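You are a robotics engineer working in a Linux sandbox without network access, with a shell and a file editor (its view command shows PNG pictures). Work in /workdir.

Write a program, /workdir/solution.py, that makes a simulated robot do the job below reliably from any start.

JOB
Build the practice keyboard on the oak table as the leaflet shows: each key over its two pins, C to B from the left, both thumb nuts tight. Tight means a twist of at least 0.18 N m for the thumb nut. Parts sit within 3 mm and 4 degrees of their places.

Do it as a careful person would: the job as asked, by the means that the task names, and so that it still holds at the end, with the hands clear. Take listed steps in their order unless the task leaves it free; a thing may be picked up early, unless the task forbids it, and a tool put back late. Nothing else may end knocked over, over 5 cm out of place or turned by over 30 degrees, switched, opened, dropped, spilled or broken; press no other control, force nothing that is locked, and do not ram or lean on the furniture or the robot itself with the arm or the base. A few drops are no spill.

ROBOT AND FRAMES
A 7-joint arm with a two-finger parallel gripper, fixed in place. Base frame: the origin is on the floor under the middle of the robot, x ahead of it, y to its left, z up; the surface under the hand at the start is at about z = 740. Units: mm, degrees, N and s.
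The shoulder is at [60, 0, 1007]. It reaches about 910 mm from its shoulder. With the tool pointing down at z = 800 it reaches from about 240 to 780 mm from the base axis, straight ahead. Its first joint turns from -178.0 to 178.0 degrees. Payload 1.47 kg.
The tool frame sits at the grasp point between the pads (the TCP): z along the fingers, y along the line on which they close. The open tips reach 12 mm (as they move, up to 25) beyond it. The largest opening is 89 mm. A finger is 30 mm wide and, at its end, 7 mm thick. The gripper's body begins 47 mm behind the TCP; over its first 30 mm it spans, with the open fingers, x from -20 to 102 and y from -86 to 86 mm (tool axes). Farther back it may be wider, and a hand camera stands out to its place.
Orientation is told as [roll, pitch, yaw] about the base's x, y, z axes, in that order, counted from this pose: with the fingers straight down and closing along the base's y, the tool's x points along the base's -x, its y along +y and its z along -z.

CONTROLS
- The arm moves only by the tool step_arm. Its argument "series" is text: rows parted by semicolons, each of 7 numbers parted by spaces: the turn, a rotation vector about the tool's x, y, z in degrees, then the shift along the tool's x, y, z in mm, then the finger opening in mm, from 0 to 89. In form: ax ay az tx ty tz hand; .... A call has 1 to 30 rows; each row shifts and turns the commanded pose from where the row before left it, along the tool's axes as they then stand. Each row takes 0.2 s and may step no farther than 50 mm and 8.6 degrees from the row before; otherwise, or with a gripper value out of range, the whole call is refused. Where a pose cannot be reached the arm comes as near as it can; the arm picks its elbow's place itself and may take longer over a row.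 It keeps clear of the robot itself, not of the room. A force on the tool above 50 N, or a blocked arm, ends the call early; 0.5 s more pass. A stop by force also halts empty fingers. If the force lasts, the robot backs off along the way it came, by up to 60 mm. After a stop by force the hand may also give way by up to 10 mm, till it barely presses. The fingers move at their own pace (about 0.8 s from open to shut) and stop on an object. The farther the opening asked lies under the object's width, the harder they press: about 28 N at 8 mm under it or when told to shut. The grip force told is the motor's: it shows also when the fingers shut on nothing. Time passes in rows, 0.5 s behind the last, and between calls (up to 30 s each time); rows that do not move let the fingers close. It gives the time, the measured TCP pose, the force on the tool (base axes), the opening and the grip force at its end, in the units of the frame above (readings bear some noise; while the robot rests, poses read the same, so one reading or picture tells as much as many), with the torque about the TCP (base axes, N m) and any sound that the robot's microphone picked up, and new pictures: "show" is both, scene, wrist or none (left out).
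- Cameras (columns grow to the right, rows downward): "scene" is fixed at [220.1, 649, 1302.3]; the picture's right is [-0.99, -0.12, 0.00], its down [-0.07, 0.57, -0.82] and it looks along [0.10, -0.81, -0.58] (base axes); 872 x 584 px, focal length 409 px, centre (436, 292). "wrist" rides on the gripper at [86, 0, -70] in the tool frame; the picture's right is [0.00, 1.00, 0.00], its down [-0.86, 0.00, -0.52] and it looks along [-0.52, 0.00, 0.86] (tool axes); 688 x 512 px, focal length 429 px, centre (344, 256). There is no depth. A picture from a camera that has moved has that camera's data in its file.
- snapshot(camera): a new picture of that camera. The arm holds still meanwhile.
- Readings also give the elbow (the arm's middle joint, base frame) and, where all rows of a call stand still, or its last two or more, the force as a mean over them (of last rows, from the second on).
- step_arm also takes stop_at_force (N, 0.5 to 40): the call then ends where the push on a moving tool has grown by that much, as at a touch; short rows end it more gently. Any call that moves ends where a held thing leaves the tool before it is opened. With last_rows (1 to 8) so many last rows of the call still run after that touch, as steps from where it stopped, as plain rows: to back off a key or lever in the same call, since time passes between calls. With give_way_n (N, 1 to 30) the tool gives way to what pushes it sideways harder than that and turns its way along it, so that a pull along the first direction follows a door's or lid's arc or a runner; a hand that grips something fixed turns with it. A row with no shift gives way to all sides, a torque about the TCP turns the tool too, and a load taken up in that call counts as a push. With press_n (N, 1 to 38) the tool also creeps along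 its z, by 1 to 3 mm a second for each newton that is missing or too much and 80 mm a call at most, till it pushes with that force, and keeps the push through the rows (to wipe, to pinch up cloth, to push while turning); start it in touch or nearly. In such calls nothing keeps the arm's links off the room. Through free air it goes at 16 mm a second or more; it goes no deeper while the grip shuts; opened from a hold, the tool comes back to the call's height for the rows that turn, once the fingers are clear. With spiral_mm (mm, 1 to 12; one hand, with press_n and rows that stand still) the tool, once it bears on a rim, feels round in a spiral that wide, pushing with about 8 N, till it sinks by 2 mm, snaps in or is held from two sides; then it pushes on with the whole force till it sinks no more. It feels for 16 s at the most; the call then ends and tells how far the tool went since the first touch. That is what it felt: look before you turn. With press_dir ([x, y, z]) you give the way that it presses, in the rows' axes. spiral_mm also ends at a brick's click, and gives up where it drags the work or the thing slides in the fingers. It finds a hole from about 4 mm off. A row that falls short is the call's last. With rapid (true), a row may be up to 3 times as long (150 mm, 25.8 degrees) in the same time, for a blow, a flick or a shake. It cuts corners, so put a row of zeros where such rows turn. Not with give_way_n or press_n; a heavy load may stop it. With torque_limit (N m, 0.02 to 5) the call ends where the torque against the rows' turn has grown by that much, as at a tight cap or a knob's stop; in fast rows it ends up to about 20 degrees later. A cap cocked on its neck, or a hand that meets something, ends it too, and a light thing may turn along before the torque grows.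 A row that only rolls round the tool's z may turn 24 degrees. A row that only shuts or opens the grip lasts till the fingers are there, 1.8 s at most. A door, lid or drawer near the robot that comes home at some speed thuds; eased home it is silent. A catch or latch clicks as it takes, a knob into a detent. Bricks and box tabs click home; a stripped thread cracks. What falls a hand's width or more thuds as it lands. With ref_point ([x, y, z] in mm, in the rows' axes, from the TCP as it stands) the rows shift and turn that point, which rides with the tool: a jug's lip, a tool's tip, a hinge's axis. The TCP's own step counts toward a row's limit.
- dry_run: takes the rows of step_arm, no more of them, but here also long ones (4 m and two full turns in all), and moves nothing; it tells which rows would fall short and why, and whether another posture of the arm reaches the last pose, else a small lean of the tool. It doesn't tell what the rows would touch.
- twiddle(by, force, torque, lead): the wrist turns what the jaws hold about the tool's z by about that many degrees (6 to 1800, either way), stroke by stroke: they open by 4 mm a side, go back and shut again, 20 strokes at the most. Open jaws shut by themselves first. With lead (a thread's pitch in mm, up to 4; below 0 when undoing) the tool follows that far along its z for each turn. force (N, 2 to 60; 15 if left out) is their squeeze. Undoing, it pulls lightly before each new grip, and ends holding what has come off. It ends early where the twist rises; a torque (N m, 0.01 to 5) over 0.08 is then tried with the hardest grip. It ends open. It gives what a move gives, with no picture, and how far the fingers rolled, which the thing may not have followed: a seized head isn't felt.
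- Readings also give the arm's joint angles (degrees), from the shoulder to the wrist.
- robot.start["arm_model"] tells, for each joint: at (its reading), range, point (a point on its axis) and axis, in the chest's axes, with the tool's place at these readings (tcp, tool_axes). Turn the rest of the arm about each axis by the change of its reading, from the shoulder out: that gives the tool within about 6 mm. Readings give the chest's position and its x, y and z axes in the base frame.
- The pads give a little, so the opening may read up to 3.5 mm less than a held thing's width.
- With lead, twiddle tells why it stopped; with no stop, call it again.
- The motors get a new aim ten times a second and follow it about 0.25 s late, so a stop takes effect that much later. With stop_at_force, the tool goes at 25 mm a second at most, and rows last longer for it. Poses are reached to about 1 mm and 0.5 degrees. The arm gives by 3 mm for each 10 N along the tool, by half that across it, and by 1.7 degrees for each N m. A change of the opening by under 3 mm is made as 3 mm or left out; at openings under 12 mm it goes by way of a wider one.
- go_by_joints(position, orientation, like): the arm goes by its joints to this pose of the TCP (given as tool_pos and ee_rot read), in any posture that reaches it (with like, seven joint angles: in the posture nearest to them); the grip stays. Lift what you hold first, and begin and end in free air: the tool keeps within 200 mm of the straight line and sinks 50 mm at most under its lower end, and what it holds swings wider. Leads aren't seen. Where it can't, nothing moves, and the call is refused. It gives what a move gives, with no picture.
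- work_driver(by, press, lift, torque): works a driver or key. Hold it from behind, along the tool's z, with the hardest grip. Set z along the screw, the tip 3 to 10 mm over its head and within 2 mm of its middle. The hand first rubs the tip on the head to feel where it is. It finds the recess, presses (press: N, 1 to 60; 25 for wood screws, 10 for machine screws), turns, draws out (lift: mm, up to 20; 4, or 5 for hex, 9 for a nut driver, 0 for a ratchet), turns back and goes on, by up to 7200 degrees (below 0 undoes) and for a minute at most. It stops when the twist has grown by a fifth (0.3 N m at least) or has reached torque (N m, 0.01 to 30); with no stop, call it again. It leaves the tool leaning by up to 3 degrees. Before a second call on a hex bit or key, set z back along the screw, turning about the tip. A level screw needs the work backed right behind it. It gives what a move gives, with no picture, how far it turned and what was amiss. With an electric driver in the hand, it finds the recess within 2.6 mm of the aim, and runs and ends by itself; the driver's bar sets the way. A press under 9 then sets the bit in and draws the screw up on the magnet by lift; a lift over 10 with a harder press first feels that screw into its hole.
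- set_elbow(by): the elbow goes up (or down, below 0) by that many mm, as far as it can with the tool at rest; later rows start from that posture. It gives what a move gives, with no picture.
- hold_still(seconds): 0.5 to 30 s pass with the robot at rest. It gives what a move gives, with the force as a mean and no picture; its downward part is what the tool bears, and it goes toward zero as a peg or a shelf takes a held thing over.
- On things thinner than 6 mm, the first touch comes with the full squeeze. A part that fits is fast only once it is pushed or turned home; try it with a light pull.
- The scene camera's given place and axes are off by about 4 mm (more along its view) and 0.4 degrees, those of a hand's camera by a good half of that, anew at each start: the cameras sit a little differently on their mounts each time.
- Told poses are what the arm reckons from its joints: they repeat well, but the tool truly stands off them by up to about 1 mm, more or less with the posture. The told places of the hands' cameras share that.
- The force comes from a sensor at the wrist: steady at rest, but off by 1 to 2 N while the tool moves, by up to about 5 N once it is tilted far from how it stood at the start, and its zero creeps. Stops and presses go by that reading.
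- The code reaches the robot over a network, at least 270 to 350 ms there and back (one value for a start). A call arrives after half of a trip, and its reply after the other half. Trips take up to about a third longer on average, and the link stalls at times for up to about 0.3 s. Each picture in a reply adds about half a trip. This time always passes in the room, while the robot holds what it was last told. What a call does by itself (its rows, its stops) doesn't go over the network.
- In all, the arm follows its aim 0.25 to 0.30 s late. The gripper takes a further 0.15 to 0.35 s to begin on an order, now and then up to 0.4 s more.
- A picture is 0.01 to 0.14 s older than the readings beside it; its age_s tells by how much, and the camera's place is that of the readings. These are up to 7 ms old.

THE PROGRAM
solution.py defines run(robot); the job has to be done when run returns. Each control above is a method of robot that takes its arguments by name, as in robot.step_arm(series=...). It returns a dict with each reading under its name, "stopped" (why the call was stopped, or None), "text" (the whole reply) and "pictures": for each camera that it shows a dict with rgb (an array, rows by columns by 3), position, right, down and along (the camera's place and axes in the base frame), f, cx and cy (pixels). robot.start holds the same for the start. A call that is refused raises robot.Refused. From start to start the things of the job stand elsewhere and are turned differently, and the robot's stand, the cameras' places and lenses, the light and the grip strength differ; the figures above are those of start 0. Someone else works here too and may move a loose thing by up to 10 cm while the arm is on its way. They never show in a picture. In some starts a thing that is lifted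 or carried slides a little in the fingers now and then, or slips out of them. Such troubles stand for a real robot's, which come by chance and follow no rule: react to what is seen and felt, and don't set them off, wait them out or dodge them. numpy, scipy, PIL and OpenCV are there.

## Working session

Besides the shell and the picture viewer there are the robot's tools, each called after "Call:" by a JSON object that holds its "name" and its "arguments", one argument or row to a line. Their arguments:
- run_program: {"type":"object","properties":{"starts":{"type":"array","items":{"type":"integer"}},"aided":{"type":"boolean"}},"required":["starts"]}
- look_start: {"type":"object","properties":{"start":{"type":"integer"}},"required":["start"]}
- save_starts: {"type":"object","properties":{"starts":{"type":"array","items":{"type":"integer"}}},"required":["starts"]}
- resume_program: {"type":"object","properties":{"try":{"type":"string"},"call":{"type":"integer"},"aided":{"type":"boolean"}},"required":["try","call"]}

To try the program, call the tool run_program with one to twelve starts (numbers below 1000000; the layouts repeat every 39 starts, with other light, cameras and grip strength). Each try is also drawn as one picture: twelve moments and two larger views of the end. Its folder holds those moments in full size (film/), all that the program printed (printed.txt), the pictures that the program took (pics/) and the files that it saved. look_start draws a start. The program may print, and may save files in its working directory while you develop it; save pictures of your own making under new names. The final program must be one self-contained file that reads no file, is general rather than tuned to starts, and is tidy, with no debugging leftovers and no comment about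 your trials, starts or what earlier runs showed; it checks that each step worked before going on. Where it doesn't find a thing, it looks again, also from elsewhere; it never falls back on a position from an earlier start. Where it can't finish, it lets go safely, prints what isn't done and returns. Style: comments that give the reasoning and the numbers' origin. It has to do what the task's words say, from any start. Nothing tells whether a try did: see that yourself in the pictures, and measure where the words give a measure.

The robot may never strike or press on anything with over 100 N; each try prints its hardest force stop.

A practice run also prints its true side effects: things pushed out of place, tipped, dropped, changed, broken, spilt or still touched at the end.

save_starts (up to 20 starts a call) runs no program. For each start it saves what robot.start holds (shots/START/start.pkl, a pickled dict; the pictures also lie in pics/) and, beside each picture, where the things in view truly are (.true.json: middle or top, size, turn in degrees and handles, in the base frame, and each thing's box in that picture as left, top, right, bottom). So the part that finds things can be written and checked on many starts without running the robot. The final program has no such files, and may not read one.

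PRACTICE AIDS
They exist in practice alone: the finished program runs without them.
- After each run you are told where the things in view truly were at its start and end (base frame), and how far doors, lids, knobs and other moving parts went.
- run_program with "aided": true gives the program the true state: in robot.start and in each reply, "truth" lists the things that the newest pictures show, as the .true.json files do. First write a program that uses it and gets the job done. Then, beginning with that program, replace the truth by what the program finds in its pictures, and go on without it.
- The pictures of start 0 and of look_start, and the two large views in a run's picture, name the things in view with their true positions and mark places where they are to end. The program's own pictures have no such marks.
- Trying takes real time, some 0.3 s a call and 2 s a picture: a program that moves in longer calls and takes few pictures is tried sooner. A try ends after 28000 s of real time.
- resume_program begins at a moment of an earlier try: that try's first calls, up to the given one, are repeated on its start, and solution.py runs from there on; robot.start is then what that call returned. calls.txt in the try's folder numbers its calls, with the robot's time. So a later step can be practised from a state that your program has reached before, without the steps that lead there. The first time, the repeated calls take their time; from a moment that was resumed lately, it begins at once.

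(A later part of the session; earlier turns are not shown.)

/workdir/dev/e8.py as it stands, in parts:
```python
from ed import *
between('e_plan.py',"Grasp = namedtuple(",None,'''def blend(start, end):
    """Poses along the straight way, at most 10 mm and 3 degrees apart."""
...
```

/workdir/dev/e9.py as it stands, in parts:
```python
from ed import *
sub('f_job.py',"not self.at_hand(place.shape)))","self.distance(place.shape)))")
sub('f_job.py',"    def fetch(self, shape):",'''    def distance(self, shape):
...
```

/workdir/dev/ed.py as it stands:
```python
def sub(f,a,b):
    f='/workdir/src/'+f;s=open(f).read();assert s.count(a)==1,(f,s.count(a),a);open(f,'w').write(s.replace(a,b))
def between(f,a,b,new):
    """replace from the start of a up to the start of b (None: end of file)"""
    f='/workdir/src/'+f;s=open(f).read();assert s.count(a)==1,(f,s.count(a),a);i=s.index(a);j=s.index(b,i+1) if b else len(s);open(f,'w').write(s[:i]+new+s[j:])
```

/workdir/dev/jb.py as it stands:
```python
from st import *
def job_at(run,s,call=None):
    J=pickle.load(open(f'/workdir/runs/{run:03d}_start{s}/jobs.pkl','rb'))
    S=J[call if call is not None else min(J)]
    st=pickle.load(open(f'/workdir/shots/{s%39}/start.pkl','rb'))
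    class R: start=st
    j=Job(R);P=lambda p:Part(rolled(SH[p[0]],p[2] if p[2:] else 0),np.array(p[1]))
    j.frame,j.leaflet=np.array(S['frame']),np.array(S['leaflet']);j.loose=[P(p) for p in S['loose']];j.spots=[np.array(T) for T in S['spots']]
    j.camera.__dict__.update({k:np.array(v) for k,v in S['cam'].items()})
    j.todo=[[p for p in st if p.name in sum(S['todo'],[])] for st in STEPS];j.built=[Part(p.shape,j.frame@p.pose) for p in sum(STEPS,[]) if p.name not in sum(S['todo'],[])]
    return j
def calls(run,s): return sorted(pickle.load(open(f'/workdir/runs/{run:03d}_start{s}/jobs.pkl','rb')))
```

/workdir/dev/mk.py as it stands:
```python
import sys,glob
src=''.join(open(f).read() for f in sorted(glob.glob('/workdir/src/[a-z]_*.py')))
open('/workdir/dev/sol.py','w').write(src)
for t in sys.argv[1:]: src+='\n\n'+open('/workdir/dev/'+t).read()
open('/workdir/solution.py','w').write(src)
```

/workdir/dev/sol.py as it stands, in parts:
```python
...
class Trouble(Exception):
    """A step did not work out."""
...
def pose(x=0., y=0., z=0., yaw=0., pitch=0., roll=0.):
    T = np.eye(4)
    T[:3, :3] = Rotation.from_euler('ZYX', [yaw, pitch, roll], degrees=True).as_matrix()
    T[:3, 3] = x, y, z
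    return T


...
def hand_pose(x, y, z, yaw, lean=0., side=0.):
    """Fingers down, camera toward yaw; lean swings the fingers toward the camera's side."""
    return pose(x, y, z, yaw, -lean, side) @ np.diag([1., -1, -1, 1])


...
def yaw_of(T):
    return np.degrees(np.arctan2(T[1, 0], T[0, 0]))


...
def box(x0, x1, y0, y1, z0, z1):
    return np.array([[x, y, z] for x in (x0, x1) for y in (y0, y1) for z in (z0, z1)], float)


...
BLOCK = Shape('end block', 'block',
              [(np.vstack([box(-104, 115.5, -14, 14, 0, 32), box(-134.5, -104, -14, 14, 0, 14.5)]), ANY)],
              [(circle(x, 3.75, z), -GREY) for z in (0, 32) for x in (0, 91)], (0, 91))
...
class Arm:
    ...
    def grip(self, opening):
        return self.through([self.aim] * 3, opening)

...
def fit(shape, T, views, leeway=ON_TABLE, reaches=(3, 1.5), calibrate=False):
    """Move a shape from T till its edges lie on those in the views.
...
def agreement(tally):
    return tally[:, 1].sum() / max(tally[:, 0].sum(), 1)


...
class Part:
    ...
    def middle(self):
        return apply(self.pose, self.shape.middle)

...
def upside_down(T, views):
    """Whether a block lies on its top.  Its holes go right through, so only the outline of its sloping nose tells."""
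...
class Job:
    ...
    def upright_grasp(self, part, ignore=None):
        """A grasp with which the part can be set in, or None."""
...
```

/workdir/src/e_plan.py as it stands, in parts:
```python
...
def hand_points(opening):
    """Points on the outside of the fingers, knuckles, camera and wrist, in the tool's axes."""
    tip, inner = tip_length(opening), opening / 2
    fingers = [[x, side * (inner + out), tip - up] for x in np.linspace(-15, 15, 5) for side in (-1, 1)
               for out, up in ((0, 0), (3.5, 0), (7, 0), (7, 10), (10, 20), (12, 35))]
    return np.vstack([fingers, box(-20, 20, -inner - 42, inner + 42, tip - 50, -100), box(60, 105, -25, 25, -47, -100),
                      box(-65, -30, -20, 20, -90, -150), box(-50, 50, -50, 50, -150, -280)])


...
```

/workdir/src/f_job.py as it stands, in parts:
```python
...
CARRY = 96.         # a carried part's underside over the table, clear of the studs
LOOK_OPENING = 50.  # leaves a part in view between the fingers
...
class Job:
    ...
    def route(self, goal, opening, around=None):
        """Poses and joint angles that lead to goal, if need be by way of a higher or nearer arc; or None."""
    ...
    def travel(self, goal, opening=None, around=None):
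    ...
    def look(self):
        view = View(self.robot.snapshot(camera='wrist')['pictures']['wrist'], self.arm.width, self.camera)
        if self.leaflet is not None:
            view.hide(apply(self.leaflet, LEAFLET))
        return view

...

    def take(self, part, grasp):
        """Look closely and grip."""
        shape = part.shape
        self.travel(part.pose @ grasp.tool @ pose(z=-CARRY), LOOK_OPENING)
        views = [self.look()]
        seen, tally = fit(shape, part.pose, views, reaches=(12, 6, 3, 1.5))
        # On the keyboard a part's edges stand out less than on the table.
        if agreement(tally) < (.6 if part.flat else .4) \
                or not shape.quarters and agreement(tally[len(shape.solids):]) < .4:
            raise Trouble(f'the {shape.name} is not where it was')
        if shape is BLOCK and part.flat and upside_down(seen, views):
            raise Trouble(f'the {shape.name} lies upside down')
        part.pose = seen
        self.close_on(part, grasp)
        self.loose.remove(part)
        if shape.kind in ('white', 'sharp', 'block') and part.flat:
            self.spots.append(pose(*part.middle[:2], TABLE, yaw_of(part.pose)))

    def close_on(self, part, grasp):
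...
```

View /workdir/view/a.png

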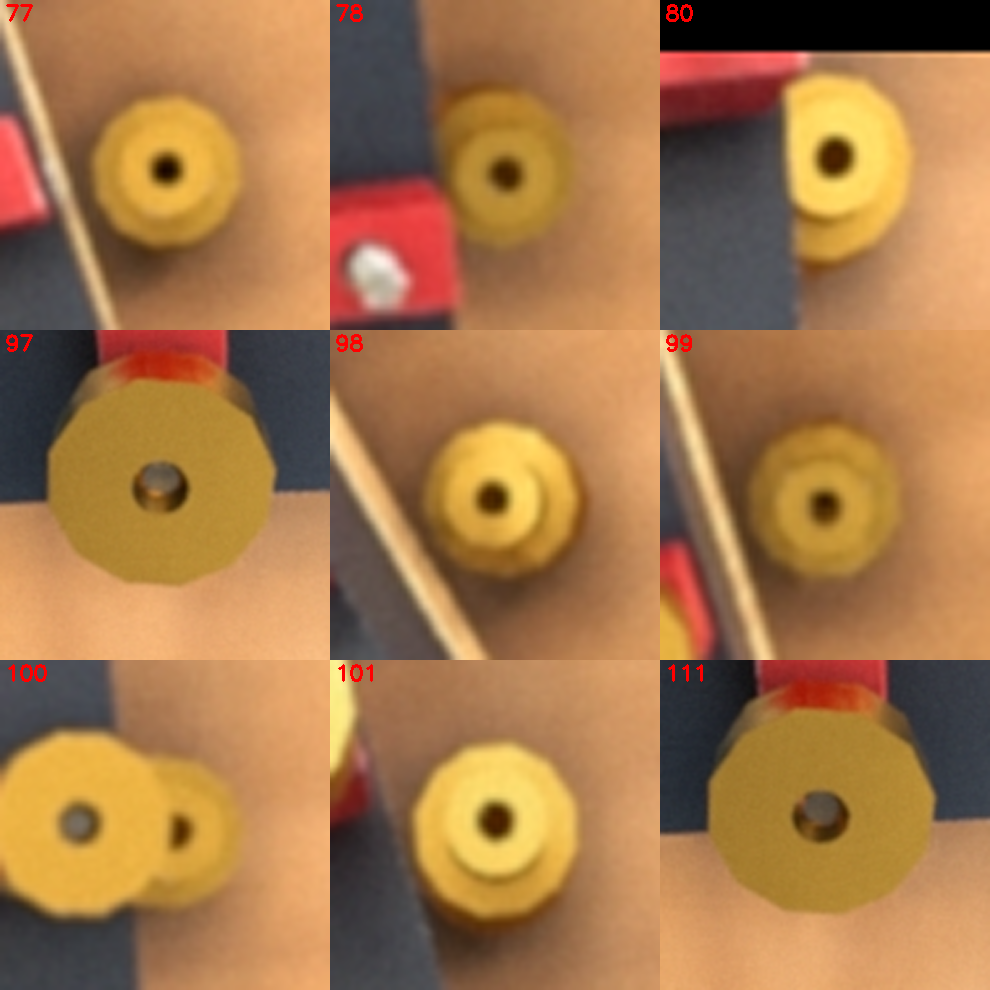

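```bash
cd /workdir; cat src/a_head.py src/c_arm.py; cat dev/x9.py dev/res.py; cat dev/trace.py | head -80
```

```text
"""Builds the practice keyboard in the leaflet's order: white keys, sharps, end blocks, key rail, thumb nuts.

Everything is found with the hand camera.  Each part is looked at just before it is gripped, measured again
in the fingers, lowered over its pins by feel, and looked at once more where it sits.

Units are mm, degrees and N.  A pose is a 4x4 matrix.  The frame and every part have their own axes: x toward
the back of the keyboard, y to the player's left, z up.  A part's origin is the foot of its main hole; the
frame's is on the table, under the middle of the row of balance pins.
"""
from collections import Counter, namedtuple
from contextlib import suppress
from functools import cache, cached_property
from itertools import product

import cv2
import numpy as np
from scipy.spatial.transform import Rotation


class Trouble(Exception):
    """A step did not work out."""


# ---------------------------------------------------------------- poses

def pose(x=0., y=0., z=0., yaw=0., pitch=0., roll=0.):
    T = np.eye(4)
    T[:3, :3] = Rotation.from_euler('ZYX', [yaw, pitch, roll], degrees=True).as_matrix()
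    T[:3, 3] = x, y, z
    return T


def twist(shift, turn):
    """The pose made of a shift and a rotation vector."""
    T = np.eye(4)
    T[:3, :3] = cv2.Rodrigues(np.radians(np.array(turn, float)))[0]
    T[:3, 3] = shift
    return T


def hand_pose(x, y, z, yaw, lean=0., side=0.):
    """Fingers down, camera toward yaw; lean swings the fingers toward the camera's side."""
    return pose(x, y, z, yaw, -lean, side) @ np.diag([1., -1, -1, 1])


inv = np.linalg.inv


def apply(T, points):
    return np.asarray(points, float) @ T[:3, :3].T + T[:3, 3]


def turn_of(T):
    return Rotation.from_matrix(T[:3, :3]).as_rotvec(degrees=True)


def yaw_of(T):
    return np.degrees(np.arctan2(T[1, 0], T[0, 0]))


def wrap(angle):
    return (angle + 180) % 360 - 180


def raised(T, by):
    return pose(z=by) @ T


def box(x0, x1, y0, y1, z0, z1):
    return np.array([[x, y, z] for x in (x0, x1) for y in (y0, y1) for z in (z0, z1)], float)


# ---------------------------------------------------------------- the arm

SHOULDER = np.array([60., 0.])
MAST = 135.                     # the bearing of the stand's mast, as seen from the shoulder
REACH = 980.                    # nothing farther from the shoulder can be one of the parts
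LEVEL = np.diag([-1., 1, -1])   # the tool's axes at roll = pitch = yaw = 0


def bearing(p):
    return np.degrees(np.arctan2(p[1] - SHOULDER[1], p[0] - SHOULDER[0]))


def radius(p):
    return np.hypot(p[0] - SHOULDER[0], p[1] - SHOULDER[1])


def polar(r, angle):
    return SHOULDER + r * np.array([np.cos(np.radians(angle)), np.sin(np.radians(angle))])


def tip_length(opening):
    """How far the fingertips reach beyond the TCP (felt against the table at these openings)."""
    return np.interp(opening, [0, 13, 28, 50, 70, 89], [24.7, 25.8, 25.4, 23.5, 19.5, 12.4])


class Arm:
    def __init__(self, robot):
        self.robot = robot
        start, model = robot.start, robot.start['arm_model']
        axes, origin = np.array(start['chest axes']).T, np.array(start['chest position'])
        self.zero, self.limits = np.array(model['at']), np.array(model['range'])
        self.pivots = np.array(model['point']) @ axes.T + origin
        self.hinges = np.array(model['axis']) @ axes.T
        self.hinges /= np.linalg.norm(self.hinges, axis=1)[:, None]
        self.home = twist(axes @ model['tcp'] + origin, (0, 0, 0))
        self.home[:3, :3] = axes @ np.array(model['tool_axes']).T
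        self.opening, self.aim = 89., self.home
        self.note(start)
        self.aim = self.at

    def note(self, reading):
        """Take in a reply.  Returns why the arm stopped early, or None."""
        self.width, self.angles = reading['width'], np.array(reading['joint angles'])
        self.at = pose(*reading['tool_pos'], *reading['ee_rot'][::-1])
        self.at[:3, :3] = self.at[:3, :3] @ LEVEL
        # Rows are relative, so the commanded pose is only reckoned.  The arm follows it in steps of about 1 mm
        # and 0.5 degrees; whatever the measured pose differs by beyond half a step corrects the reckoning.
        shift, turn = (self.at - self.aim)[:3, 3], turn_of(self.at @ inv(self.aim))
        aim = twist((0, 0, 0), np.clip(-turn, -.3, .3)) @ self.at
        aim[:3, 3] = self.at[:3, 3] - np.clip(.8 * shift, -.5, .5)
        self.aim = aim
        return reading['stopped']

    def forward(self, q):
        """The tool's pose at these joint angles, and its Jacobian (a radian counts as 300 mm)."""
        T, hinges, pivots = np.eye(4), [], []
        for hinge, pivot, angle in zip(self.hinges, self.pivots, q - self.zero):
            hinges.append(T[:3, :3] @ hinge)
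            pivots.append(apply(T, pivot))
            joint = twist((0, 0, 0), hinge * angle)
            joint[:3, 3] = pivot - joint[:3, :3] @ pivot
            T = T @ joint
        T, hinges = T @ self.home, np.array(hinges)
        return T, np.vstack([np.cross(hinges, T[:3, 3] - pivots).T, 300 * hinges.T])

    def joints(self, T):
        """Joint angles for T with the elbow up and a margin to every limit, or None."""
        if np.linalg.norm(apply(T, [0, 0, -270]) - self.pivots[1]) > 725:   # the arm's length up to there
            return None
        toward = bearing(T[:2, 3])
        q = np.array([toward, 15, 0, 110, 0, 50, wrap(toward - np.degrees(np.arctan2(T[0, 1], -T[1, 1])))])
        moving = [0, 1, 3, 4, 5, 6]
        for _ in range(30):
            here, J = self.forward(q)
            miss = np.r_[T[:3, 3] - here[:3, 3], 300 * np.radians(turn_of(T @ inv(here)))]
            if np.linalg.norm(miss) < .1:
                q[6] = wrap(q[6])
                # Below 38 degrees of elbow bend the arm is stretched out.
                inside = np.all((q > self.limits[:, 0] + .5) & (q < self.limits[:, 1] - .5)) and q[3] > 38
                return q if inside else None
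            J = J[:, moving]
            step = np.degrees(np.linalg.solve(J.T @ J + 25 * np.eye(6), J.T @ miss))
            q[moving] += step * min(1, 20 / abs(step).max())
        return None

    def order(self, control, **arguments):
        """Use one of the robot's controls.  Returns why the arm stopped early, or None."""
        try:
            return self.note(getattr(self.robot, control)(**arguments))
        except self.robot.Refused as refusal:
            self.aim = self.at
            raise Trouble(refusal) from None

    def path(self, start, end):
        """The tool's poses while the joints go evenly from one set of angles to another."""
        return [self.forward(q)[0] for q in np.linspace(start, end, int(abs(end - start).sum() / 3) + 2)[1:]]

    def swing(self, T, angles):
        """Go by the joints.  Unlike rows, this keeps the elbow up and brings the wrist back from its stops."""
        self.aim = T
        orientation = Rotation.from_matrix(T[:3, :3] @ LEVEL).as_euler('xyz', degrees=True)
        try:
            return self.order('go_by_joints', position=T[:3, 3].tolist(), orientation=orientation.tolist(),
                              like=angles.tolist())
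        except Trouble:   # the elbow would come near the stand's mast; with rows the arm steers it round
            return self.through(self.path(self.angles, angles) + [T])

    def through(self, poses, opening=None, **options):
        """One row for each pose."""
        if opening is not None:
            self.opening = float(opening)
        for first in range(0, len(poses), 30):
            rows = []
            for T in poses[first:first + 30]:
                step, self.aim = inv(self.aim) @ T, T
                rows.append(' '.join('%.3f' % n for n in (*turn_of(step), *step[:3, 3], self.opening)))
            stopped = self.order('step_arm', series='; '.join(rows), **options)
            if stopped or np.linalg.norm((self.at - T)[:3, 3]) > 12:
                return stopped or 'the arm has fallen short'
        return None

    def line(self, goal, step=30., opening=None, **options):
        shift, turn = goal[:3, 3] - self.aim[:3, 3], turn_of(inv(self.aim) @ goal)
        n = int(max(1, np.ceil(np.linalg.norm(shift) / step), np.ceil(np.linalg.norm(turn) / 7)))
        poses = [twist(shift * k / n, (0, 0, 0)) @ self.aim @ twist((0, 0, 0), turn * k / n)
                 for k in range(1, n + 1)]
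        return self.through(poses, opening, **options)

    def grip(self, opening):
        return self.through([self.aim] * 3, opening)

    def spiral(self):
        """Feel round for the hole, and go down it as far as 3 N will take the part."""
        return self.through([self.aim] * 2, press_n=3, spiral_mm=3)


import random as _random, sys as _s2
_D={'n':0,'rng':None}
_tr=Job.travel
def _tr2(s,goal,opening=None,around=None):
    if _D['rng'] is None: _D['rng']=_random.Random(int(s.robot.start['pictures']['wrist']['rgb'].sum()) if s.robot.start['pictures']['wrist'] else 1)
    R=_D['rng']
    if s.held and _s2._getframe(1).f_code.co_name=='install' and R.random()<(.45 if s.held.shape is NUT else .22):
        a,b=arc_of(s.arm.aim),arc_of(goal)
        n=int(max(np.linalg.norm((goal-s.arm.aim)[:3,3])/40,np.linalg.norm(turn_of(inv(goal)@s.arm.aim))/7))+2
        way=stages(list(np.linspace(a,b,n+1)));k=R.randint(1,max(1,int(n*.85)));rows=[]
        for i,T in enumerate(way[:k+3][:30]):
            step,s.arm.aim=inv(s.arm.aim)@T,T
            rows.append(' '.join('%.3f'%x for x in(*turn_of(step),*step[:3,3],0 if i<k-1 else s.arm.width+10)))
        _p('   DROP %d/%d'%(k,n));s.arm.order('step_arm',series='; '.join(rows));s.arm.opening=s.arm.width;s.held=None
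        raise Trouble('injected')
    return _tr(s,goal,opening,around)
Job.travel=_tr2
# usage: res.py RUN START CALL [tails]  -> solution.py that resumes from the job state saved at that call
import sys,pickle,subprocess,numpy as np
run,s,call=map(int,sys.argv[1:4])
S=pickle.load(open(f'/workdir/runs/{run:03d}_start{s}/jobs.pkl','rb'))[call]
st=pickle.load(open(f'/workdir/shots/{s%39}/start.pkl','rb'))
A={k:st[k] for k in('arm_model','chest axes','chest position')}
open('/workdir/dev/_res.py','w').write(f'''
_N0={call};_S={S!r};_A={A!r}
def _resume_init(s,robot):
    robot.start={{**robot.start,**_A}}
    SH={{x.name:x for x in [*WHITE_KEYS.values(),SHARP,BLOCK,RAIL,NUT]}}
    P=lambda p:Part(rolled(SH[p[0]],p[2] if p[2:] else 0),np.array(p[1]))
    real=Camera.__init__;Camera.__init__=lambda c,*a:c.__dict__.update({{'gain':np.ones(3,np.float32),**{{k:np.array(v,np.float32 if k=='gain' else float) for k,v in _S['cam'].items()}}}})
    robot.start['pictures']={{'wrist':None}};_real_init(s,robot)
    s.frame,s.leaflet=np.array(_S['frame']),np.array(_S['leaflet']);s.loose=[P(p) for p in _S['loose']]
    s.spots=[np.array(T) for T in _S['spots']];s.held=_S['held'] and P(_S['held'])
    s.todo=[[p for p in st if p.name in sum(_S['todo'],[])] for st in STEPS];s.arm.opening=_S['opening']
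    s.built=[Part(p.shape,s.frame@p.pose) for p in sum(STEPS,[]) if p.name not in sum(_S['todo'],[])]
_real_init=Job.__init__;Job.__init__=_resume_init;Job.survey=lambda s:None
''')
subprocess.run(['python','/workdir/dev/mk.py','_res.py',*sys.argv[4:],'trace.py'])
import sys as _sys, pickle as _pickle, time as _time
_log=open('trace.txt','w',buffering=1);_views=[];_J=[]
def _p(*a): print(*a,file=_log)
def _who():
    f=_sys._getframe(2);n=[]
    while f:
        if f.f_code.co_name[0] not in '_<' and 'solution' in f.f_code.co_filename and f.f_code.co_name not in('run','through','note','order','line','arrive','swing'): n.append(f.f_code.co_name)
        f=f.f_back
    return '<'.join(n[:3])
def _rel(T):
    F=_J[0].frame if _J and _J[0].frame is not None else np.eye(4)
    T=inv(F)@T;return '(%.2f %.2f %.2f | %.2f %.2f %.2f)'%(*T[:3,3],*Rotation.from_matrix(T[:3,:3] if T[2,2]>-.5 else T[:3,:3]*[1,-1,-1]).as_euler('ZYX',degrees=True))
class _Robot:
    def __init__(s,r): s.r=r;s.start=r.start;s.Refused=r.Refused;s.n=globals().get('_N0',0)
    def __getattr__(s,k):
        def call(**kw):
            s.n+=1
            try: o=getattr(s.r,k)(**kw)
            except s.Refused as e: _p('#%d'%s.n,k,_who(),'REFUSED',e);raise
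            if 'tool_pos' in o:
                T=pose(*o['tool_pos'],*o['ee_rot'][::-1]);T[:3,:3]=T[:3,:3]@LEVEL
                extra=[l for l in o['text'].split('\n') if l.split(':')[0] not in('t','tool_pos','ee_rot','wrist_force','moment','width','grasp_force','joint angles','elbow','chest position','chest axes','mean force') and 'joints allow' not in l]
                extra=[l[:110] for l in extra]
                _p('#%d t%.0f'%(s.n,o['t']),k if k!='step_arm' else '',_who(),_rel(T),'F',*o['wrist_force'],'M',*o['moment'],'w',o['width'],o['grasp_force'],'q',*[int(x) for x in o['joint angles']],*extra)
            else: _p('#%d'%s.n,k,_who(),'view',len(_views))
            return o
        return call
_look=Job.look
def _look2(self):
    v=_look(self);v.fits=[];v.index=len(_views);_views.append((v.told,self.arm.width,_sys._getframe(1).f_code.co_name,v.fits));return v
Job.look=_look2
_fit=fit
def fit(shape,T,views,*a,**k):
    R,t=_fit(shape,T,views,*a,**k);w=_who()
    if 'find_' not in w and 'update' not in w:
        _p('   fit',shape.name,w,_rel(R),'moved',(inv(T)@R)[:3,3].round(2),turn_of(inv(T)@R).round(2),t.astype(int).tolist())
        for v in views: getattr(v,'fits',[]).append((shape.name,R))
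    if k.get('calibrate'): c=views[0].camera.correction;_p('   mount',c[:3,3].round(2),turn_of(c).round(3))
    return R,t
_ti=Trouble.__init__
def _ti2(s,*a): _p('   !! TROUBLE',*a,_who());_ti(s,*a)
Trouble.__init__=_ti2
_ji=Job.__init__
def _ji2(s,r): _J.append(s);_ji(s,r)
Job.__init__=_ji2
_fp=find_parts
def find_parts(views,*a,**k):
    P=_fp(views,*a,**k);_p('   parts',len(P),*['%s(%.0f,%.0f,%.0f)%.2f'%(p.shape.name[:3],*p.middle[:2],yaw_of(p.pose),p.score) for p in P]);return P
_ff=find_fallen
def find_fallen(views,wanted,*a):
    P=_ff(views,wanted,*a);_p('   fallen',[x.name for x in wanted],'views',[v.index for v in views],*['%s q%d %s %.2f %s'%(p.shape.name,p.shape.quarters,_rel(p.pose),p.score,'flat' if p.flat else 'RAISED') for p in P]);return P
_states={}
def _state(j):
    P=lambda p:(p.shape.name,p.pose.tolist(),p.shape.quarters)
    return dict(cam={k:v.tolist() for k,v in j.camera.__dict__.items()},frame=j.frame.tolist(),leaflet=j.leaflet.tolist(),loose=[P(p) for p in j.loose],spots=[T.tolist() for T in j.spots],held=P(j.held) if j.held else None,todo=[[p.name for p in st] for st in j.todo],opening=j.arm.opening,aim=j.arm.aim.tolist())
_in=Job.install
def _in2(s,place,*a):
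    _p('==',place.name,'at call',s.robot.n);_states[s.robot.n]=_state(s);return _in(s,place,*a)
Job.install=_in2
def _save():
    _pickle.dump(_states,open('jobs.pkl','wb'))
    j=_J[0];_pickle.dump(dict(views=_views,cam=j.camera.__dict__,frame=j.frame,leaflet=j.leaflet,loose=[(p.shape.name,p.pose) for p in j.loose]),open('state.pkl','wb'))
    import resource;_p('cpu %.0f'%_time.process_time(),'mem',resource.getrusage(0).ru_maxrss//1024)
_run=run
def run(robot):
    try: _run(_Robot(robot))
    finally: _save()
def _mark(s,label=''):
    _p('==',label,'at call',s.robot.n);_states[s.robot.n]=_state(s)
_ft=find_tumbled
def find_tumbled(views,*a):
    P=_ft(views,*a);_p('   tumbled','views',[v.index for v in views],*['%s %.2f'%(_rel(p.pose),p.score) for p in P]);return P
```

```bash
cd /workdir/dev; export PYTHONPATH=.:$PYTHONPATH; cp -r ../src /tmp/src_before_045; cat > /tmp/e.py <<'E'
from ed import *
between('f_job.py','''    def take(self, part, grasp):''','''        self.close_on(part, grasp)
        self.loose.remove(part)''','''    def sight(self, part):
        """Renew a part's pose from where the hand is.  False if it is not to be seen there."""
        shape, views = part.shape, [self.look()]
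        seen, tally = fit(shape, part.pose, views, reaches=(12, 6, 3, 1.5))
        # On the keyboard a part's edges stand out less than on the table.
        if agreement(tally) < (.6 if part.flat else .4) \\
                or not shape.quarters and agreement(tally[len(shape.solids):]) < .4:
            return False
        if shape is BLOCK and part.flat and upside_down(seen, views):
            raise Trouble(f'the {shape.name} lies upside down')
        part.pose = seen
        return True

    def sight_from_sides(self, part, over):
        """The keyboard can hide what has fallen beside it, so the camera tries the other sides."""
        for turn in (180, 90, -90):
            T = hand_pose(*part.middle[:2], over[2, 3] + 20, yaw_of(over) + turn)
            if self.route(T, LOOK_OPENING):
                self.travel(T)
                if self.sight(part):
                    return True
        return False

    def take(self, part, grasp):
        """Look closely and grip."""
        shape, over = part.shape, grasp.tool @ pose(z=-CARRY)
        self.travel(part.pose @ over, LOOK_OPENING)
        if not self.sight(part):
            if not self.sight_from_sides(part, part.pose @ over):
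                raise Trouble(f'the {shape.name} is not where it was')
            self.travel(part.pose @ over)
''')
sub('e_plan.py','''    return np.vstack([fingers, box(-20, 20, -inner - 42, inner + 42, tip - 50, -100), box(60, 105, -25, 25, -47, -100),
                      box(-65, -30, -20, 20, -90, -150), box(-50, 50, -50, 50, -150, -280)])''',
'''    return np.vstack([fingers, box(-20, 20, -inner - 42, inner + 42, tip - 50, -100), box(60, 105, -25, 25, -47, -100),
                      box(60, 105, -8, 8, -47, -47), box(-65, -30, -20, 20, -90, -150),
                      box(-50, 50, -50, 50, -150, -280)])''')
E
cat ed.py; python /tmp/e.py; grep -n "def take" -A22 ../src/f_job.py
```

```text
def sub(f,a,b):
    f='/workdir/src/'+f;s=open(f).read();assert s.count(a)==1,(f,s.count(a),a);open(f,'w').write(s.replace(a,b))
def between(f,a,b,new):
    """replace from the start of a up to the start of b (None: end of file)"""
    f='/workdir/src/'+f;s=open(f).read();assert s.count(a)==1,(f,s.count(a),a);i=s.index(a);j=s.index(b,i+1) if b else len(s);open(f,'w').write(s[:i]+new+s[j:])
271:    def take(self, part, grasp):
272-        """Look closely and grip."""
273-        shape, over = part.shape, grasp.tool @ pose(z=-CARRY)
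274-        self.travel(part.pose @ over, LOOK_OPENING)
275-        if not self.sight(part):
276-            if not self.sight_from_sides(part, part.pose @ over):
277-                raise Trouble(f'the {shape.name} is not where it was')
278-            self.travel(part.pose @ over)
279-        self.close_on(part, grasp)
280-        self.loose.remove(part)
281-        if shape.kind in ('white', 'sharp', 'block') and part.flat:
282-            self.spots.append(pose(*part.middle[:2], TABLE, yaw_of(part.pose)))
283-
284-    def close_on(self, part, grasp):
285-        arm, T = self.arm, part.pose @ grasp.tool
286-        self.move(T @ pose(z=-50), opening=grasp.opening)
287-        self.move(T @ pose(z=-36))
288-        if not self.feel(T, 3, 5) and np.linalg.norm((arm.at - T)[:3, 3]) > 3:
289-            self.bumps.append(T)
290-            raise Trouble(f'the fingers met something at the {part.shape.name}')
291-        arm.grip(0)
292-        if not grasp.width - 4 < arm.width < max(grasp.width + 3, grasp.opening - 2):
293-            raise Trouble(f'the {part.shape.name} is not in the fingers')
```

```bash
cd /workdir/dev; export PYTHONPATH=.:$PYTHONPATH; python res.py 44 126 537; wc -l ../solution.py
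```

```text
1733 ../solution.py
```

Call:
{"name": "resume_program", "arguments": {
  "try": "044_start126",
  "call": 537
}}

```text
start 126: the program ran to its end; ended at 1643 s after 224 calls; force stops 0; side effects: none; picture: runs/045_start126/film.png
truly, at the start (base frame, mm): red dot key middle [209.0, 535.0, 749.0], turned 45.0 degrees; orange dot key middle [332.0, 777.0, 749.0], turned -144.0 degrees; yellow dot key middle [90.0, 433.0, 749.0], turned 45.0 degrees; green dot key middle [243.0, 578.0, 749.0], turned 50.0 degrees; blue dot key middle [159.0, 452.0, 749.0], turned -134.0 degrees; purple dot key middle [316.0, 640.0, 749.0], turned 42.0 degrees; pink dot key middle [189.0, 483.0, 749.0], turned 44.0 degrees; sharp key middle [490.0, 33.0, 755.0], turned -134.0 degrees; sharp key middle [519.0, 78.0, 755.0], turned -131.0 degrees; sharp key middle [568.0, 98.0, 755.0], turned -135.0 degrees; sharp key middle [583.0, 122.0, 755.0], turned -135.0 degrees; sharp key middle [602.0, 159.0, 755.0], turned -140.0 degrees; end block middle [669.0, 172.0, 756.0], turned -140.0 degrees; end block middle [711.0, 225.0, 756.0], turned -137.0 degrees; key rail middle [269.0, 228.0, 747.0], turned -46.0 degrees; thumb nut middle [617.0, -56.0, 747.0], turned -84.0 degrees
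truly, at the end (base frame, mm): red dot key middle [394.0, 381.0, 778.0], turned -45.0 degrees; orange dot key middle [411.0, 364.0, 778.0], turned -45.0 degrees; yellow dot key middle [427.0, 347.0, 778.0], turned -45.0 degrees; green dot key middle [444.0, 330.0, 778.0], turned -45.0 degrees; blue dot key middle [460.0, 314.0, 778.0], turned -46.0 degrees; purple dot key middle [477.0, 298.0, 778.0], turned -45.0 degrees; pink dot key middle [494.0, 281.0, 778.0], turned -45.0 degrees; sharp key middle [418.0, 392.0, 784.0], turned -46.0 degrees; sharp key middle [439.0, 372.0, 784.0], turned -45.0 degrees; sharp key middle [468.0, 343.0, 784.0], turned -46.0 degrees; sharp key middle [486.0, 323.0, 784.0], turned -46.0 degrees; sharp key middle [506.0, 305.0, 784.0], turned -45.0 degrees; end block middle [375.0, 400.0, 773.0], turned -45.0 degrees; end block middle [514.0, 261.0, 773.0], turned -45.0 degrees; key rail middle [450.0, 338.0, 796.0], turned -45.0 degrees; thumb nut middle [381.0, 406.0, 810.0], turned -106.0 degrees
The keyboard is built.
```

```bash
cd /workdir; grep -v "snapshot\|overlook" runs/045_start126/trace.txt | cut -c1-170 | head -70
```

```text
== left thumb nut at call 537
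   !! TROUBLE the thumb nut cannot be reached fetch<install<build
#538 t1082  grip<let_go<recover (-14.32 -97.70 132.06 | -39.94 -0.60 -0.10) F 0.3 0.5 -0.5 M -0.07 0.04 0.0 w 58.1 0.1 q 37 17 -7 111 2 51 23
#539 t1084  rise<let_go<recover (-14.32 -97.70 132.16 | -39.94 -0.60 -0.10) F 0.2 0.5 -0.5 M -0.07 0.03 0.0 w 58.1 0.1 q 37 17 -7 111 2 51 23
   parts 1 thu(542,244,27)0.89
== left thumb nut at call 548
#549 t1102  grip<travel<take (-190.00 -51.26 271.26 | -14.74 -22.40 0.00) F 0.6 0.2 -0.4 M -0.01 0.05 0.02 w 49.9 0.0 q 29 -43 0 153 0 47 0
#550 t1106 go_by_joints travel<take<shift (-16.18 -131.08 122.76 | 86.56 -0.00 0.20) F 0.4 0.1 -0.4 M -0.02 0.06 0.0 w 49.9 0.1 q 25 20 1 109 0 51 -104
   fit thumb nut sight<take<shift (-14.35 -136.55 0.66 | -18.20 -0.00 0.00) moved [ 3.15 -5.08 -0.  ] [ 0.    0.   -0.02] [[48, 14], [48, 2], [24, 0]]
#552 t1111 go_by_joints travel<sight_from_sides<take (-15.76 -130.94 142.76 | -93.24 0.10 0.20) F 0.4 0.6 -0.3 M -0.08 0.06 0.01 w 49.9 0.1 q 28 18 -1 108 0 53 74
   fit thumb nut sight<sight_from_sides<take (-15.52 -131.32 0.66 | -18.08 -0.00 0.00) moved [ 0.4  -0.49  0.  ] [0.  0.  0.1] [[48, 38], [48, 48], [24, 24]]
#554 t1116 go_by_joints travel<take<shift (-16.11 -130.87 123.36 | 86.96 -0.00 0.10) F 0.3 0.2 -0.3 M -0.02 0.04 0.0 w 49.9 0.1 q 26 19 0 109 0 51 -104
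#555 t1118  move<close_on<take (-15.76 -131.50 77.16 | 86.86 -0.10 0.10) F 0.4 0.5 -0.1 M -0.07 0.05 0.0 w 34.1 0.1 q 25 24 1 110 0 44 -104
#556 t1119  move<close_on<take (-15.19 -130.94 63.86 | 86.86 -0.00 0.10) F 0.4 0.1 -0.6 M -0.02 0.06 0.01 w 34.1 0.1 q 25 25 1 111 0 43 -104
#557 t1122  feel<close_on<take (-15.41 -131.29 31.36 | 86.86 -0.10 0.10) F 0.1 -0.1 0.5 M -0.02 0.07 0.02 w 34.1 0.0 q 25 29 1 111 -1 38 -104 stopped in row 13: the force
   !! TROUBLE the fingers met something at the thumb nut close_on<take<shift
#558 t1124  grip<let_go<recover (-15.33 -131.22 31.36 | 86.86 -0.00 0.10) F 0.6 0.3 0.0 M -0.04 0.09 0.0 w 42.0 0.0 q 25 29 1 111 -1 38 -104
#559 t1126  rise<let_go<recover (-15.83 -131.01 126.96 | 86.86 -0.00 -0.00) F 0.1 0.4 0.0 M -0.05 0.01 0.0 w 42.0 0.0 q 24 19 2 108 -1 51 -104
   parts 1 thu(542,244,27)0.90
   parts 1 thu(542,244,27)0.74
== left thumb nut at call 587
#588 t1172  grip<travel<take (-449.65 -237.89 263.96 | -74.14 -21.90 0.00) F -0.1 0.1 -0.5 M -0.04 -0.04 0.0 w 49.7 0.1 q -19 -60 -7 161 -10 56 8
#589 t1176 go_by_joints travel<take<shift (-19.94 -141.47 123.26 | 71.86 -0.00 0.30) F 0.3 0.5 0.2 M -0.07 0.04 0.0 w 49.7 0.0 q 25 20 0 108 0 51 -91
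   fit thumb nut sight<take<shift (-15.59 -130.74 0.66 | -18.05 -0.00 0.00) moved [0.29 0.22 0.  ] [-0.    0.    0.15] [[48, 25], [48, 1], [24, 0]]
#591 t1181 go_by_joints travel<sight_from_sides<take (-16.47 -131.78 143.06 | -108.24 0.10 0.20) F 0.4 0.4 0.2 M -0.05 0.06 0.0 w 49.7 0.1 q 28 18 -1 108 0 53 89
   fit thumb nut sight<sight_from_sides<take (-15.61 -131.22 0.66 | -18.42 -0.00 0.00) moved [ 0.42 -0.24  0.  ] [ 0.   -0.   -0.22] [[48, 42], [48, 48], [24, 24]]
#593 t1186 go_by_joints travel<take<shift (-19.66 -141.89 123.16 | 71.66 -0.00 0.10) F -0.1 0.2 0.0 M -0.04 -0.01 0.01 w 49.7 0.1 q 24 19 0 109 0 51 -90
#594 t1188  move<close_on<take (-19.23 -142.04 76.66 | 71.56 -0.00 0.10) F 0.2 0.2 0.2 M -0.03 0.03 0.01 w 33.6 0.1 q 24 24 1 110 0 44 -90
#595 t1189  move<close_on<take (-18.88 -142.53 63.86 | 71.56 -0.00 0.10) F 0.7 0.5 -0.1 M -0.07 0.09 0.01 w 33.6 0.1 q 24 25 1 111 0 43 -90
#596 t1193  feel<close_on<take (-19.51 -142.04 26.46 | 71.56 -0.00 0.10) F 0.1 0.4 0.0 M -0.07 0.03 0.0 w 33.6 0.1 q 24 30 1 111 -1 38 -90
#597 t1194  grip<close_on<take (-19.44 -142.11 26.86 | 71.56 -0.00 0.10) F 0.2 0.4 0.2 M -0.06 0.03 0.0 w 25.7 27.3 q 24 30 1 111 -1 38 -90
#598 t1197  move<lift<shift (-18.67 -141.61 66.36 | 71.56 -0.00 0.10) F 0.5 0.5 -0.7 M -0.07 0.08 0.0 w 25.7 27.5 q 25 25 0 111 0 43 -91
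#599 t1198  move<lift<shift (-18.59 -141.12 122.96 | 71.56 -0.00 0.10) F 0.5 0.4 -0.5 M -0.07 0.07 -0.01 w 25.7 28.1 q 25 20 0 108 0 51 -90
#600 t1201 go_by_joints travel<carry_to<shift (-43.83 -232.88 123.46 | -4.54 -0.00 0.00) F 0.7 0.3 -0.5 M -0.05 0.1 0.0 w 25.7 28.1 q 15 22 0 105 0 52 -24
#601 t1202  move<carry_to<shift (-43.55 -232.46 52.56 | -4.64 -0.00 0.00) F 0.8 -0.2 0.1 M 0.02 0.12 0.02 w 25.7 28.0 q 15 29 0 107 0 42 -24
#602 t1206  feel<put_down<shift (-43.48 -232.67 26.76 | -4.64 -0.00 0.00) F 0.0 0.3 0.5 M -0.04 0.03 0.01 w 25.7 28.0 q 15 32 0 108 0 39 -24 stopped in row 14: the force 
#603 t1208  grip<put_down<shift (-43.48 -232.67 26.76 | -4.64 -0.00 0.00) F 0.3 0.4 0.1 M -0.07 0.04 0.01 w 33.6 0.1 q 15 32 0 108 0 39 -24
#604 t1210  move<put_down<shift (-43.55 -232.32 122.86 | -4.64 -0.00 0.00) F 0.2 0.6 -0.2 M -0.1 0.03 -0.01 w 33.6 0.1 q 15 22 0 105 0 52 -24
   parts 1 thu(603,160,16)0.92
#614 t1227  grip<travel<take (-183.92 -151.32 276.16 | -28.54 -28.40 -0.10) F 0.2 0.4 -0.2 M -0.05 0.01 -0.01 w 49.9 0.0 q 16 -36 0 152 0 36 0
#615 t1230 go_by_joints travel<take<tip_over (-116.07 -188.28 75.76 | -28.64 -60.10 -180.00) F 0.4 -0.2 -0.4 M 0.03 -0.02 0.04 w 49.9 0.0 q 18 33 -1 157 0 -70 1
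   fit thumb nut sight<take<tip_over (-32.27 -233.44 0.66 | -28.78 -0.00 0.00) moved [-0.35  0.01  0.  ] [ 0.   -0.   -0.14] [[48, 48], [48, 20], [24, 24]]
#617 t1233  move<close_on<take (-82.28 -205.98 53.56 | -28.64 -60.00 -180.00) F 0.1 0.1 -0.7 M 0.02 -0.08 0.0 w 37.9 0.0 q 17 39 -1 148 0 -67 1
#618 t1234  move<close_on<take (-71.18 -211.44 45.96 | -28.64 -60.10 -180.00) F 0.3 -0.2 -0.4 M 0.03 -0.03 0.05 w 37.9 0.0 q 17 41 -1 145 0 -67 1
#619 t1237  feel<close_on<take (-43.83 -226.66 27.26 | -28.74 -60.00 -180.00) F 0.3 -0.3 -0.6 M 0.03 -0.06 0.05 w 37.9 0.1 q 17 46 -1 137 0 -64 1
#620 t1240  grip<close_on<take (-43.41 -227.51 27.16 | -28.64 -60.00 -180.00) F 0.5 0.0 -0.6 M 0.01 -0.03 0.02 w 25.2 27.8 q 17 46 -1 137 0 -64 1
#621 t1241  move<lift<tip_over (-43.76 -226.87 67.56 | -28.74 -60.00 -180.00) F 0.0 -0.4 -0.7 M 0.03 -0.03 0.06 w 25.2 27.4 q 17 37 -1 141 0 -59 1
#622 t1243  move<lift<tip_over (-86.45 -203.22 95.76 | -28.74 -60.00 -180.00) F 0.5 0.2 -0.9 M 0.0 0.0 0.0 w 25.2 27.5 q 17 29 -1 153 0 -62 0
#623 t1249 go_by_joints travel<carry_to<lay_aside (41.91 -273.32 206.96 | -28.74 -60.00 -180.00) F 0.6 0.1 -0.9 M 0.0 0.0 0.02 w 25.2 28.1 q 17 21 -1 127 0 -29 0
#624 t1253 go_by_joints travel<carry_to<lay_aside (29.09 -295.87 206.76 | 89.96 30.00 -0.30) F 0.7 0.2 -1.2 M -0.06 0.06 -0.04 w 25.2 27.8 q 21 27 0 89 -34 55 -95
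#625 t1256 go_by_joints travel<carry_to<lay_aside (-72.05 -235.19 127.46 | 90.26 30.00 0.10) F 0.5 0.0 -0.8 M -0.01 0.05 -0.02 w 25.2 28.2 q 22 13 0 122 -44 40 -79
#626 t1258  move<carry_to<lay_aside (-70.92 -235.48 56.56 | 90.26 30.10 0.10) F 0.6 -0.1 -0.8 M 0.0 0.07 -0.03 w 25.2 28.0 q 23 22 -2 121 -52 33 -70
#627 t1261  feel<put_down<lay_aside (-70.92 -236.04 36.76 | 90.16 29.70 -0.20) F 0.3 0.1 -1.0 M -0.05 0.0 -0.02 w 25.2 27.8 q 23 25 -3 121 -54 31 -67 stopped in row 13: t
#628 t1263  grip<put_down<lay_aside (-70.99 -235.97 36.76 | 90.16 29.70 -0.20) F 0.3 0.0 -0.8 M -0.03 0.0 -0.01 w 33.1 0.0 q 23 25 -3 121 -54 31 -67
#629 t1265  move<put_down<lay_aside (-71.24 -187.47 119.66 | 90.16 29.80 -0.20) F 0.4 0.3 -0.4 M -0.06 0.03 -0.04 w 33.1 0.1 q 25 12 1 125 -45 42 -73
   parts 0
   tumbled views [26, 27, 28, 29]
   !! TROUBLE no thumb nut lies ready fetch<install<build
#639 t1283  grip<let_go<recover (-224.87 -151.50 271.66 | -31.94 -23.40 -0.10) F 0.3 0.3 -0.2 M -0.04 0.04 0.0 w 88.8 0.0 q 13 -42 0 153 0 45 0
#640 t1284  rise<let_go<recover (-224.87 -151.50 271.66 | -31.94 -23.40 -0.10) F 0.4 0.3 0.0 M -0.04 0.07 0.0 w 88.8 0.0 q 13 -42 0 153 0 45 0
   parts 0
   tumbled views [30, 31, 32, 33] (-70.04 -257.74 0.66 | 93.59 -0.00 -0.00) 0.71
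   parts 0
   tumbled views [34, 35, 36, 37, 38, 39, 40, 41, 42] (-71.14 -257.83 0.66 | 92.57 -0.00 -0.00) 0.82
== left thumb nut at call 666
#667 t1324  grip<travel<take (-370.82 -259.51 267.16 | -61.94 -22.10 0.10) F 0.7 0.1 -0.6 M -0.02 0.08 0.0 w 49.7 0.1 q -16 -46 0 155 0 48 0
#668 t1327 go_by_joints travel<take<tip_over (-69.83 -294.31 123.76 | -87.24 15.10 0.10) F 0.5 0.5 0.4 M -0.09 0.07 0.03 w 49.7 0.2 q 4 32 0 89 11 69 42
   fit thumb nut sight<take<tip_over (-70.75 -258.23 0.66 | 92.47 -0.00 -0.00) moved [-0.42 -0.37 -0.  ] [ 0.  -0.  -0.1] [[40, 40], [0, 0]]
#670 t1330  move<close_on<take (-69.68 -282.85 79.36 | -87.14 15.10 0.10) F 1.0 0.0 0.0 M -0.01 0.16 0.03 w 37.7 0.1 q 4 34 1 93 11 62 41
#671 t1330  move<close_on<take (-70.38 -278.75 65.66 | -87.64 15.10 0.10) F 0.9 0.7 0.6 M -0.13 0.13 0.05 w 37.7 0.0 q 5 34 1 94 12 60 42
```

View /workdir/runs/045_start126/film.png

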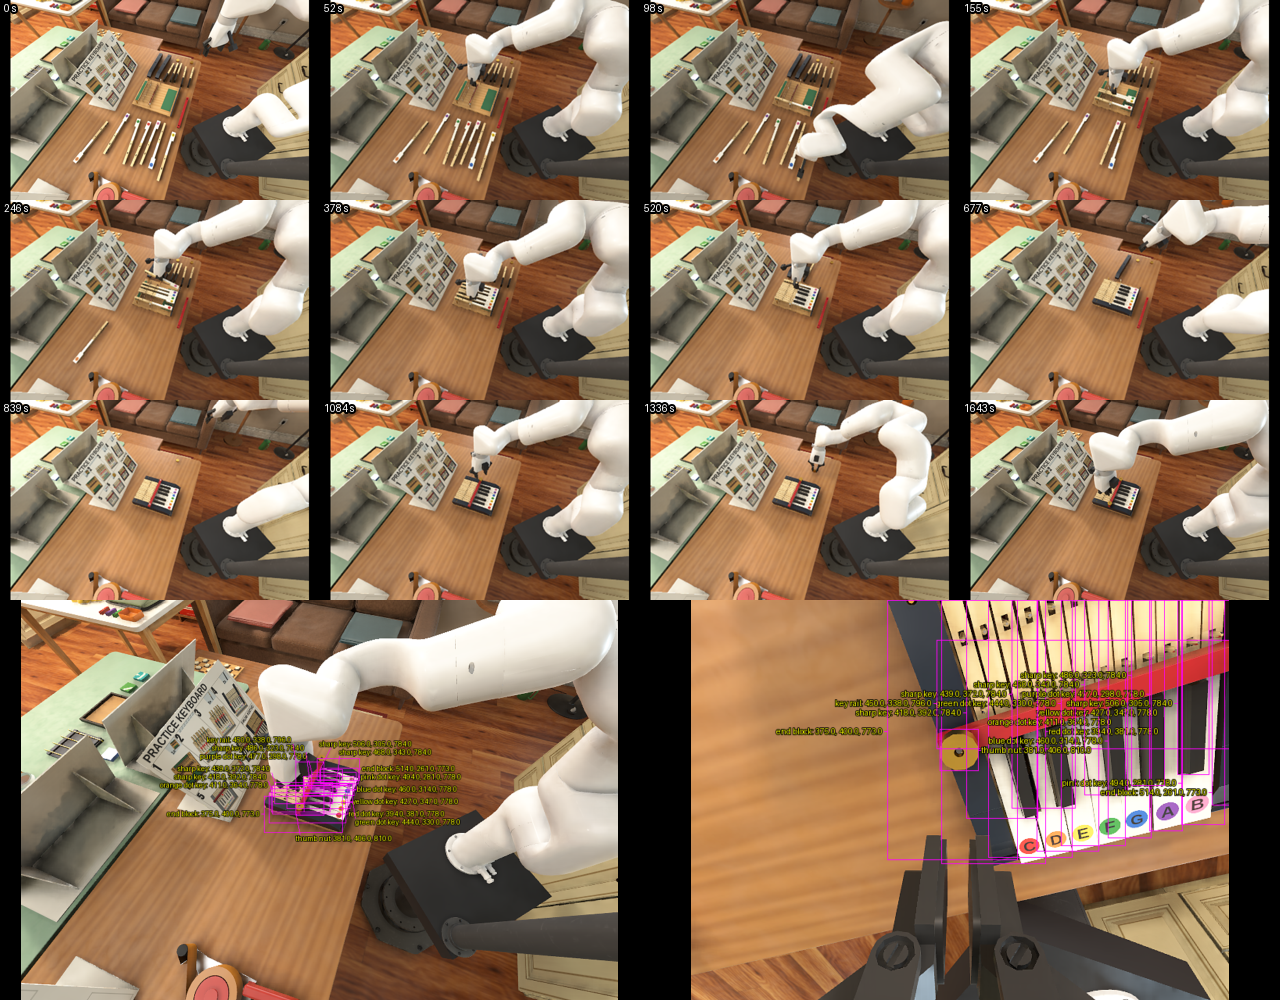

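```bash
cd /workdir/dev; export PYTHONPATH=.:$PYTHONPATH; cat > /tmp/e.py <<'E'
from ed import *
between('e_plan.py','''    return np.vstack([fingers, box(-20, 20''','''

def part_points''','''    bracket = [[x, y, -47] for x in np.linspace(20, 105, 5) for y in (-20, 0, 20)]
    return np.vstack([fingers, box(-20, 20, -inner - 42, inner + 42, tip - 50, -100), bracket,
                      box(60, 105, -25, 25, -47, -100), box(-65, -30, -20, 20, -90, -150),
                      box(-50, 50, -50, 50, -150, -280)])
''')
E
python /tmp/e.py; sed -n 1,16p ../src/e_plan.py; python mk.py trace.py
cat > /tmp/a.py <<'E'
from jb import *
import sol,glob,time
new=sol.hand_points
def old(opening):
    p=new(opening);return np.vstack([p[:68],p[83:]])
print(len(new(20)))
for s in range(117,129):
    for call in calls(44,s):
        try: j=job_at(44,s,call)
        except Exception as e: print(e);continue
        for p in j.loose:
            if p.shape.quarters or not p.flat: continue
            r=[]
            for f in (old,new):
                sol.hand_points=f;g=j.upright_grasp(p);r.append(None if g is None else (g.tool.round(1).tolist(),g.opening))
            if r[0]!=r[1]: print(s,call,p.shape.name,r[0] and r[0][1],r[1] and r[1][1])
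        break
E
python /tmp/a.py
```

```text
# ---------------------------------------------------------------- room to move

def hand_points(opening):
    """Points on the outside of the fingers, knuckles, camera and wrist, in the tool's axes."""
    tip, inner = tip_length(opening), opening / 2
    fingers = [[x, side * (inner + out), tip - up] for x in np.linspace(-15, 15, 5) for side in (-1, 1)
               for out, up in ((0, 0), (3.5, 0), (7, 0), (7, 10), (10, 20), (12, 35))]
    bracket = [[x, y, -47] for x in np.linspace(20, 105, 5) for y in (-20, 0, 20)]
    return np.vstack([fingers, box(-20, 20, -inner - 42, inner + 42, tip - 50, -100), bracket,
                      box(60, 105, -25, 25, -47, -100), box(-65, -30, -20, 20, -90, -150),
                      box(-50, 50, -50, 50, -150, -280)])


def part_points(shape):
    corners = np.vstack([corners for corners, _ in shape.solids])
    (_, right, _), (_, left, _) = corners.min(0), corners.max(0)
107
```

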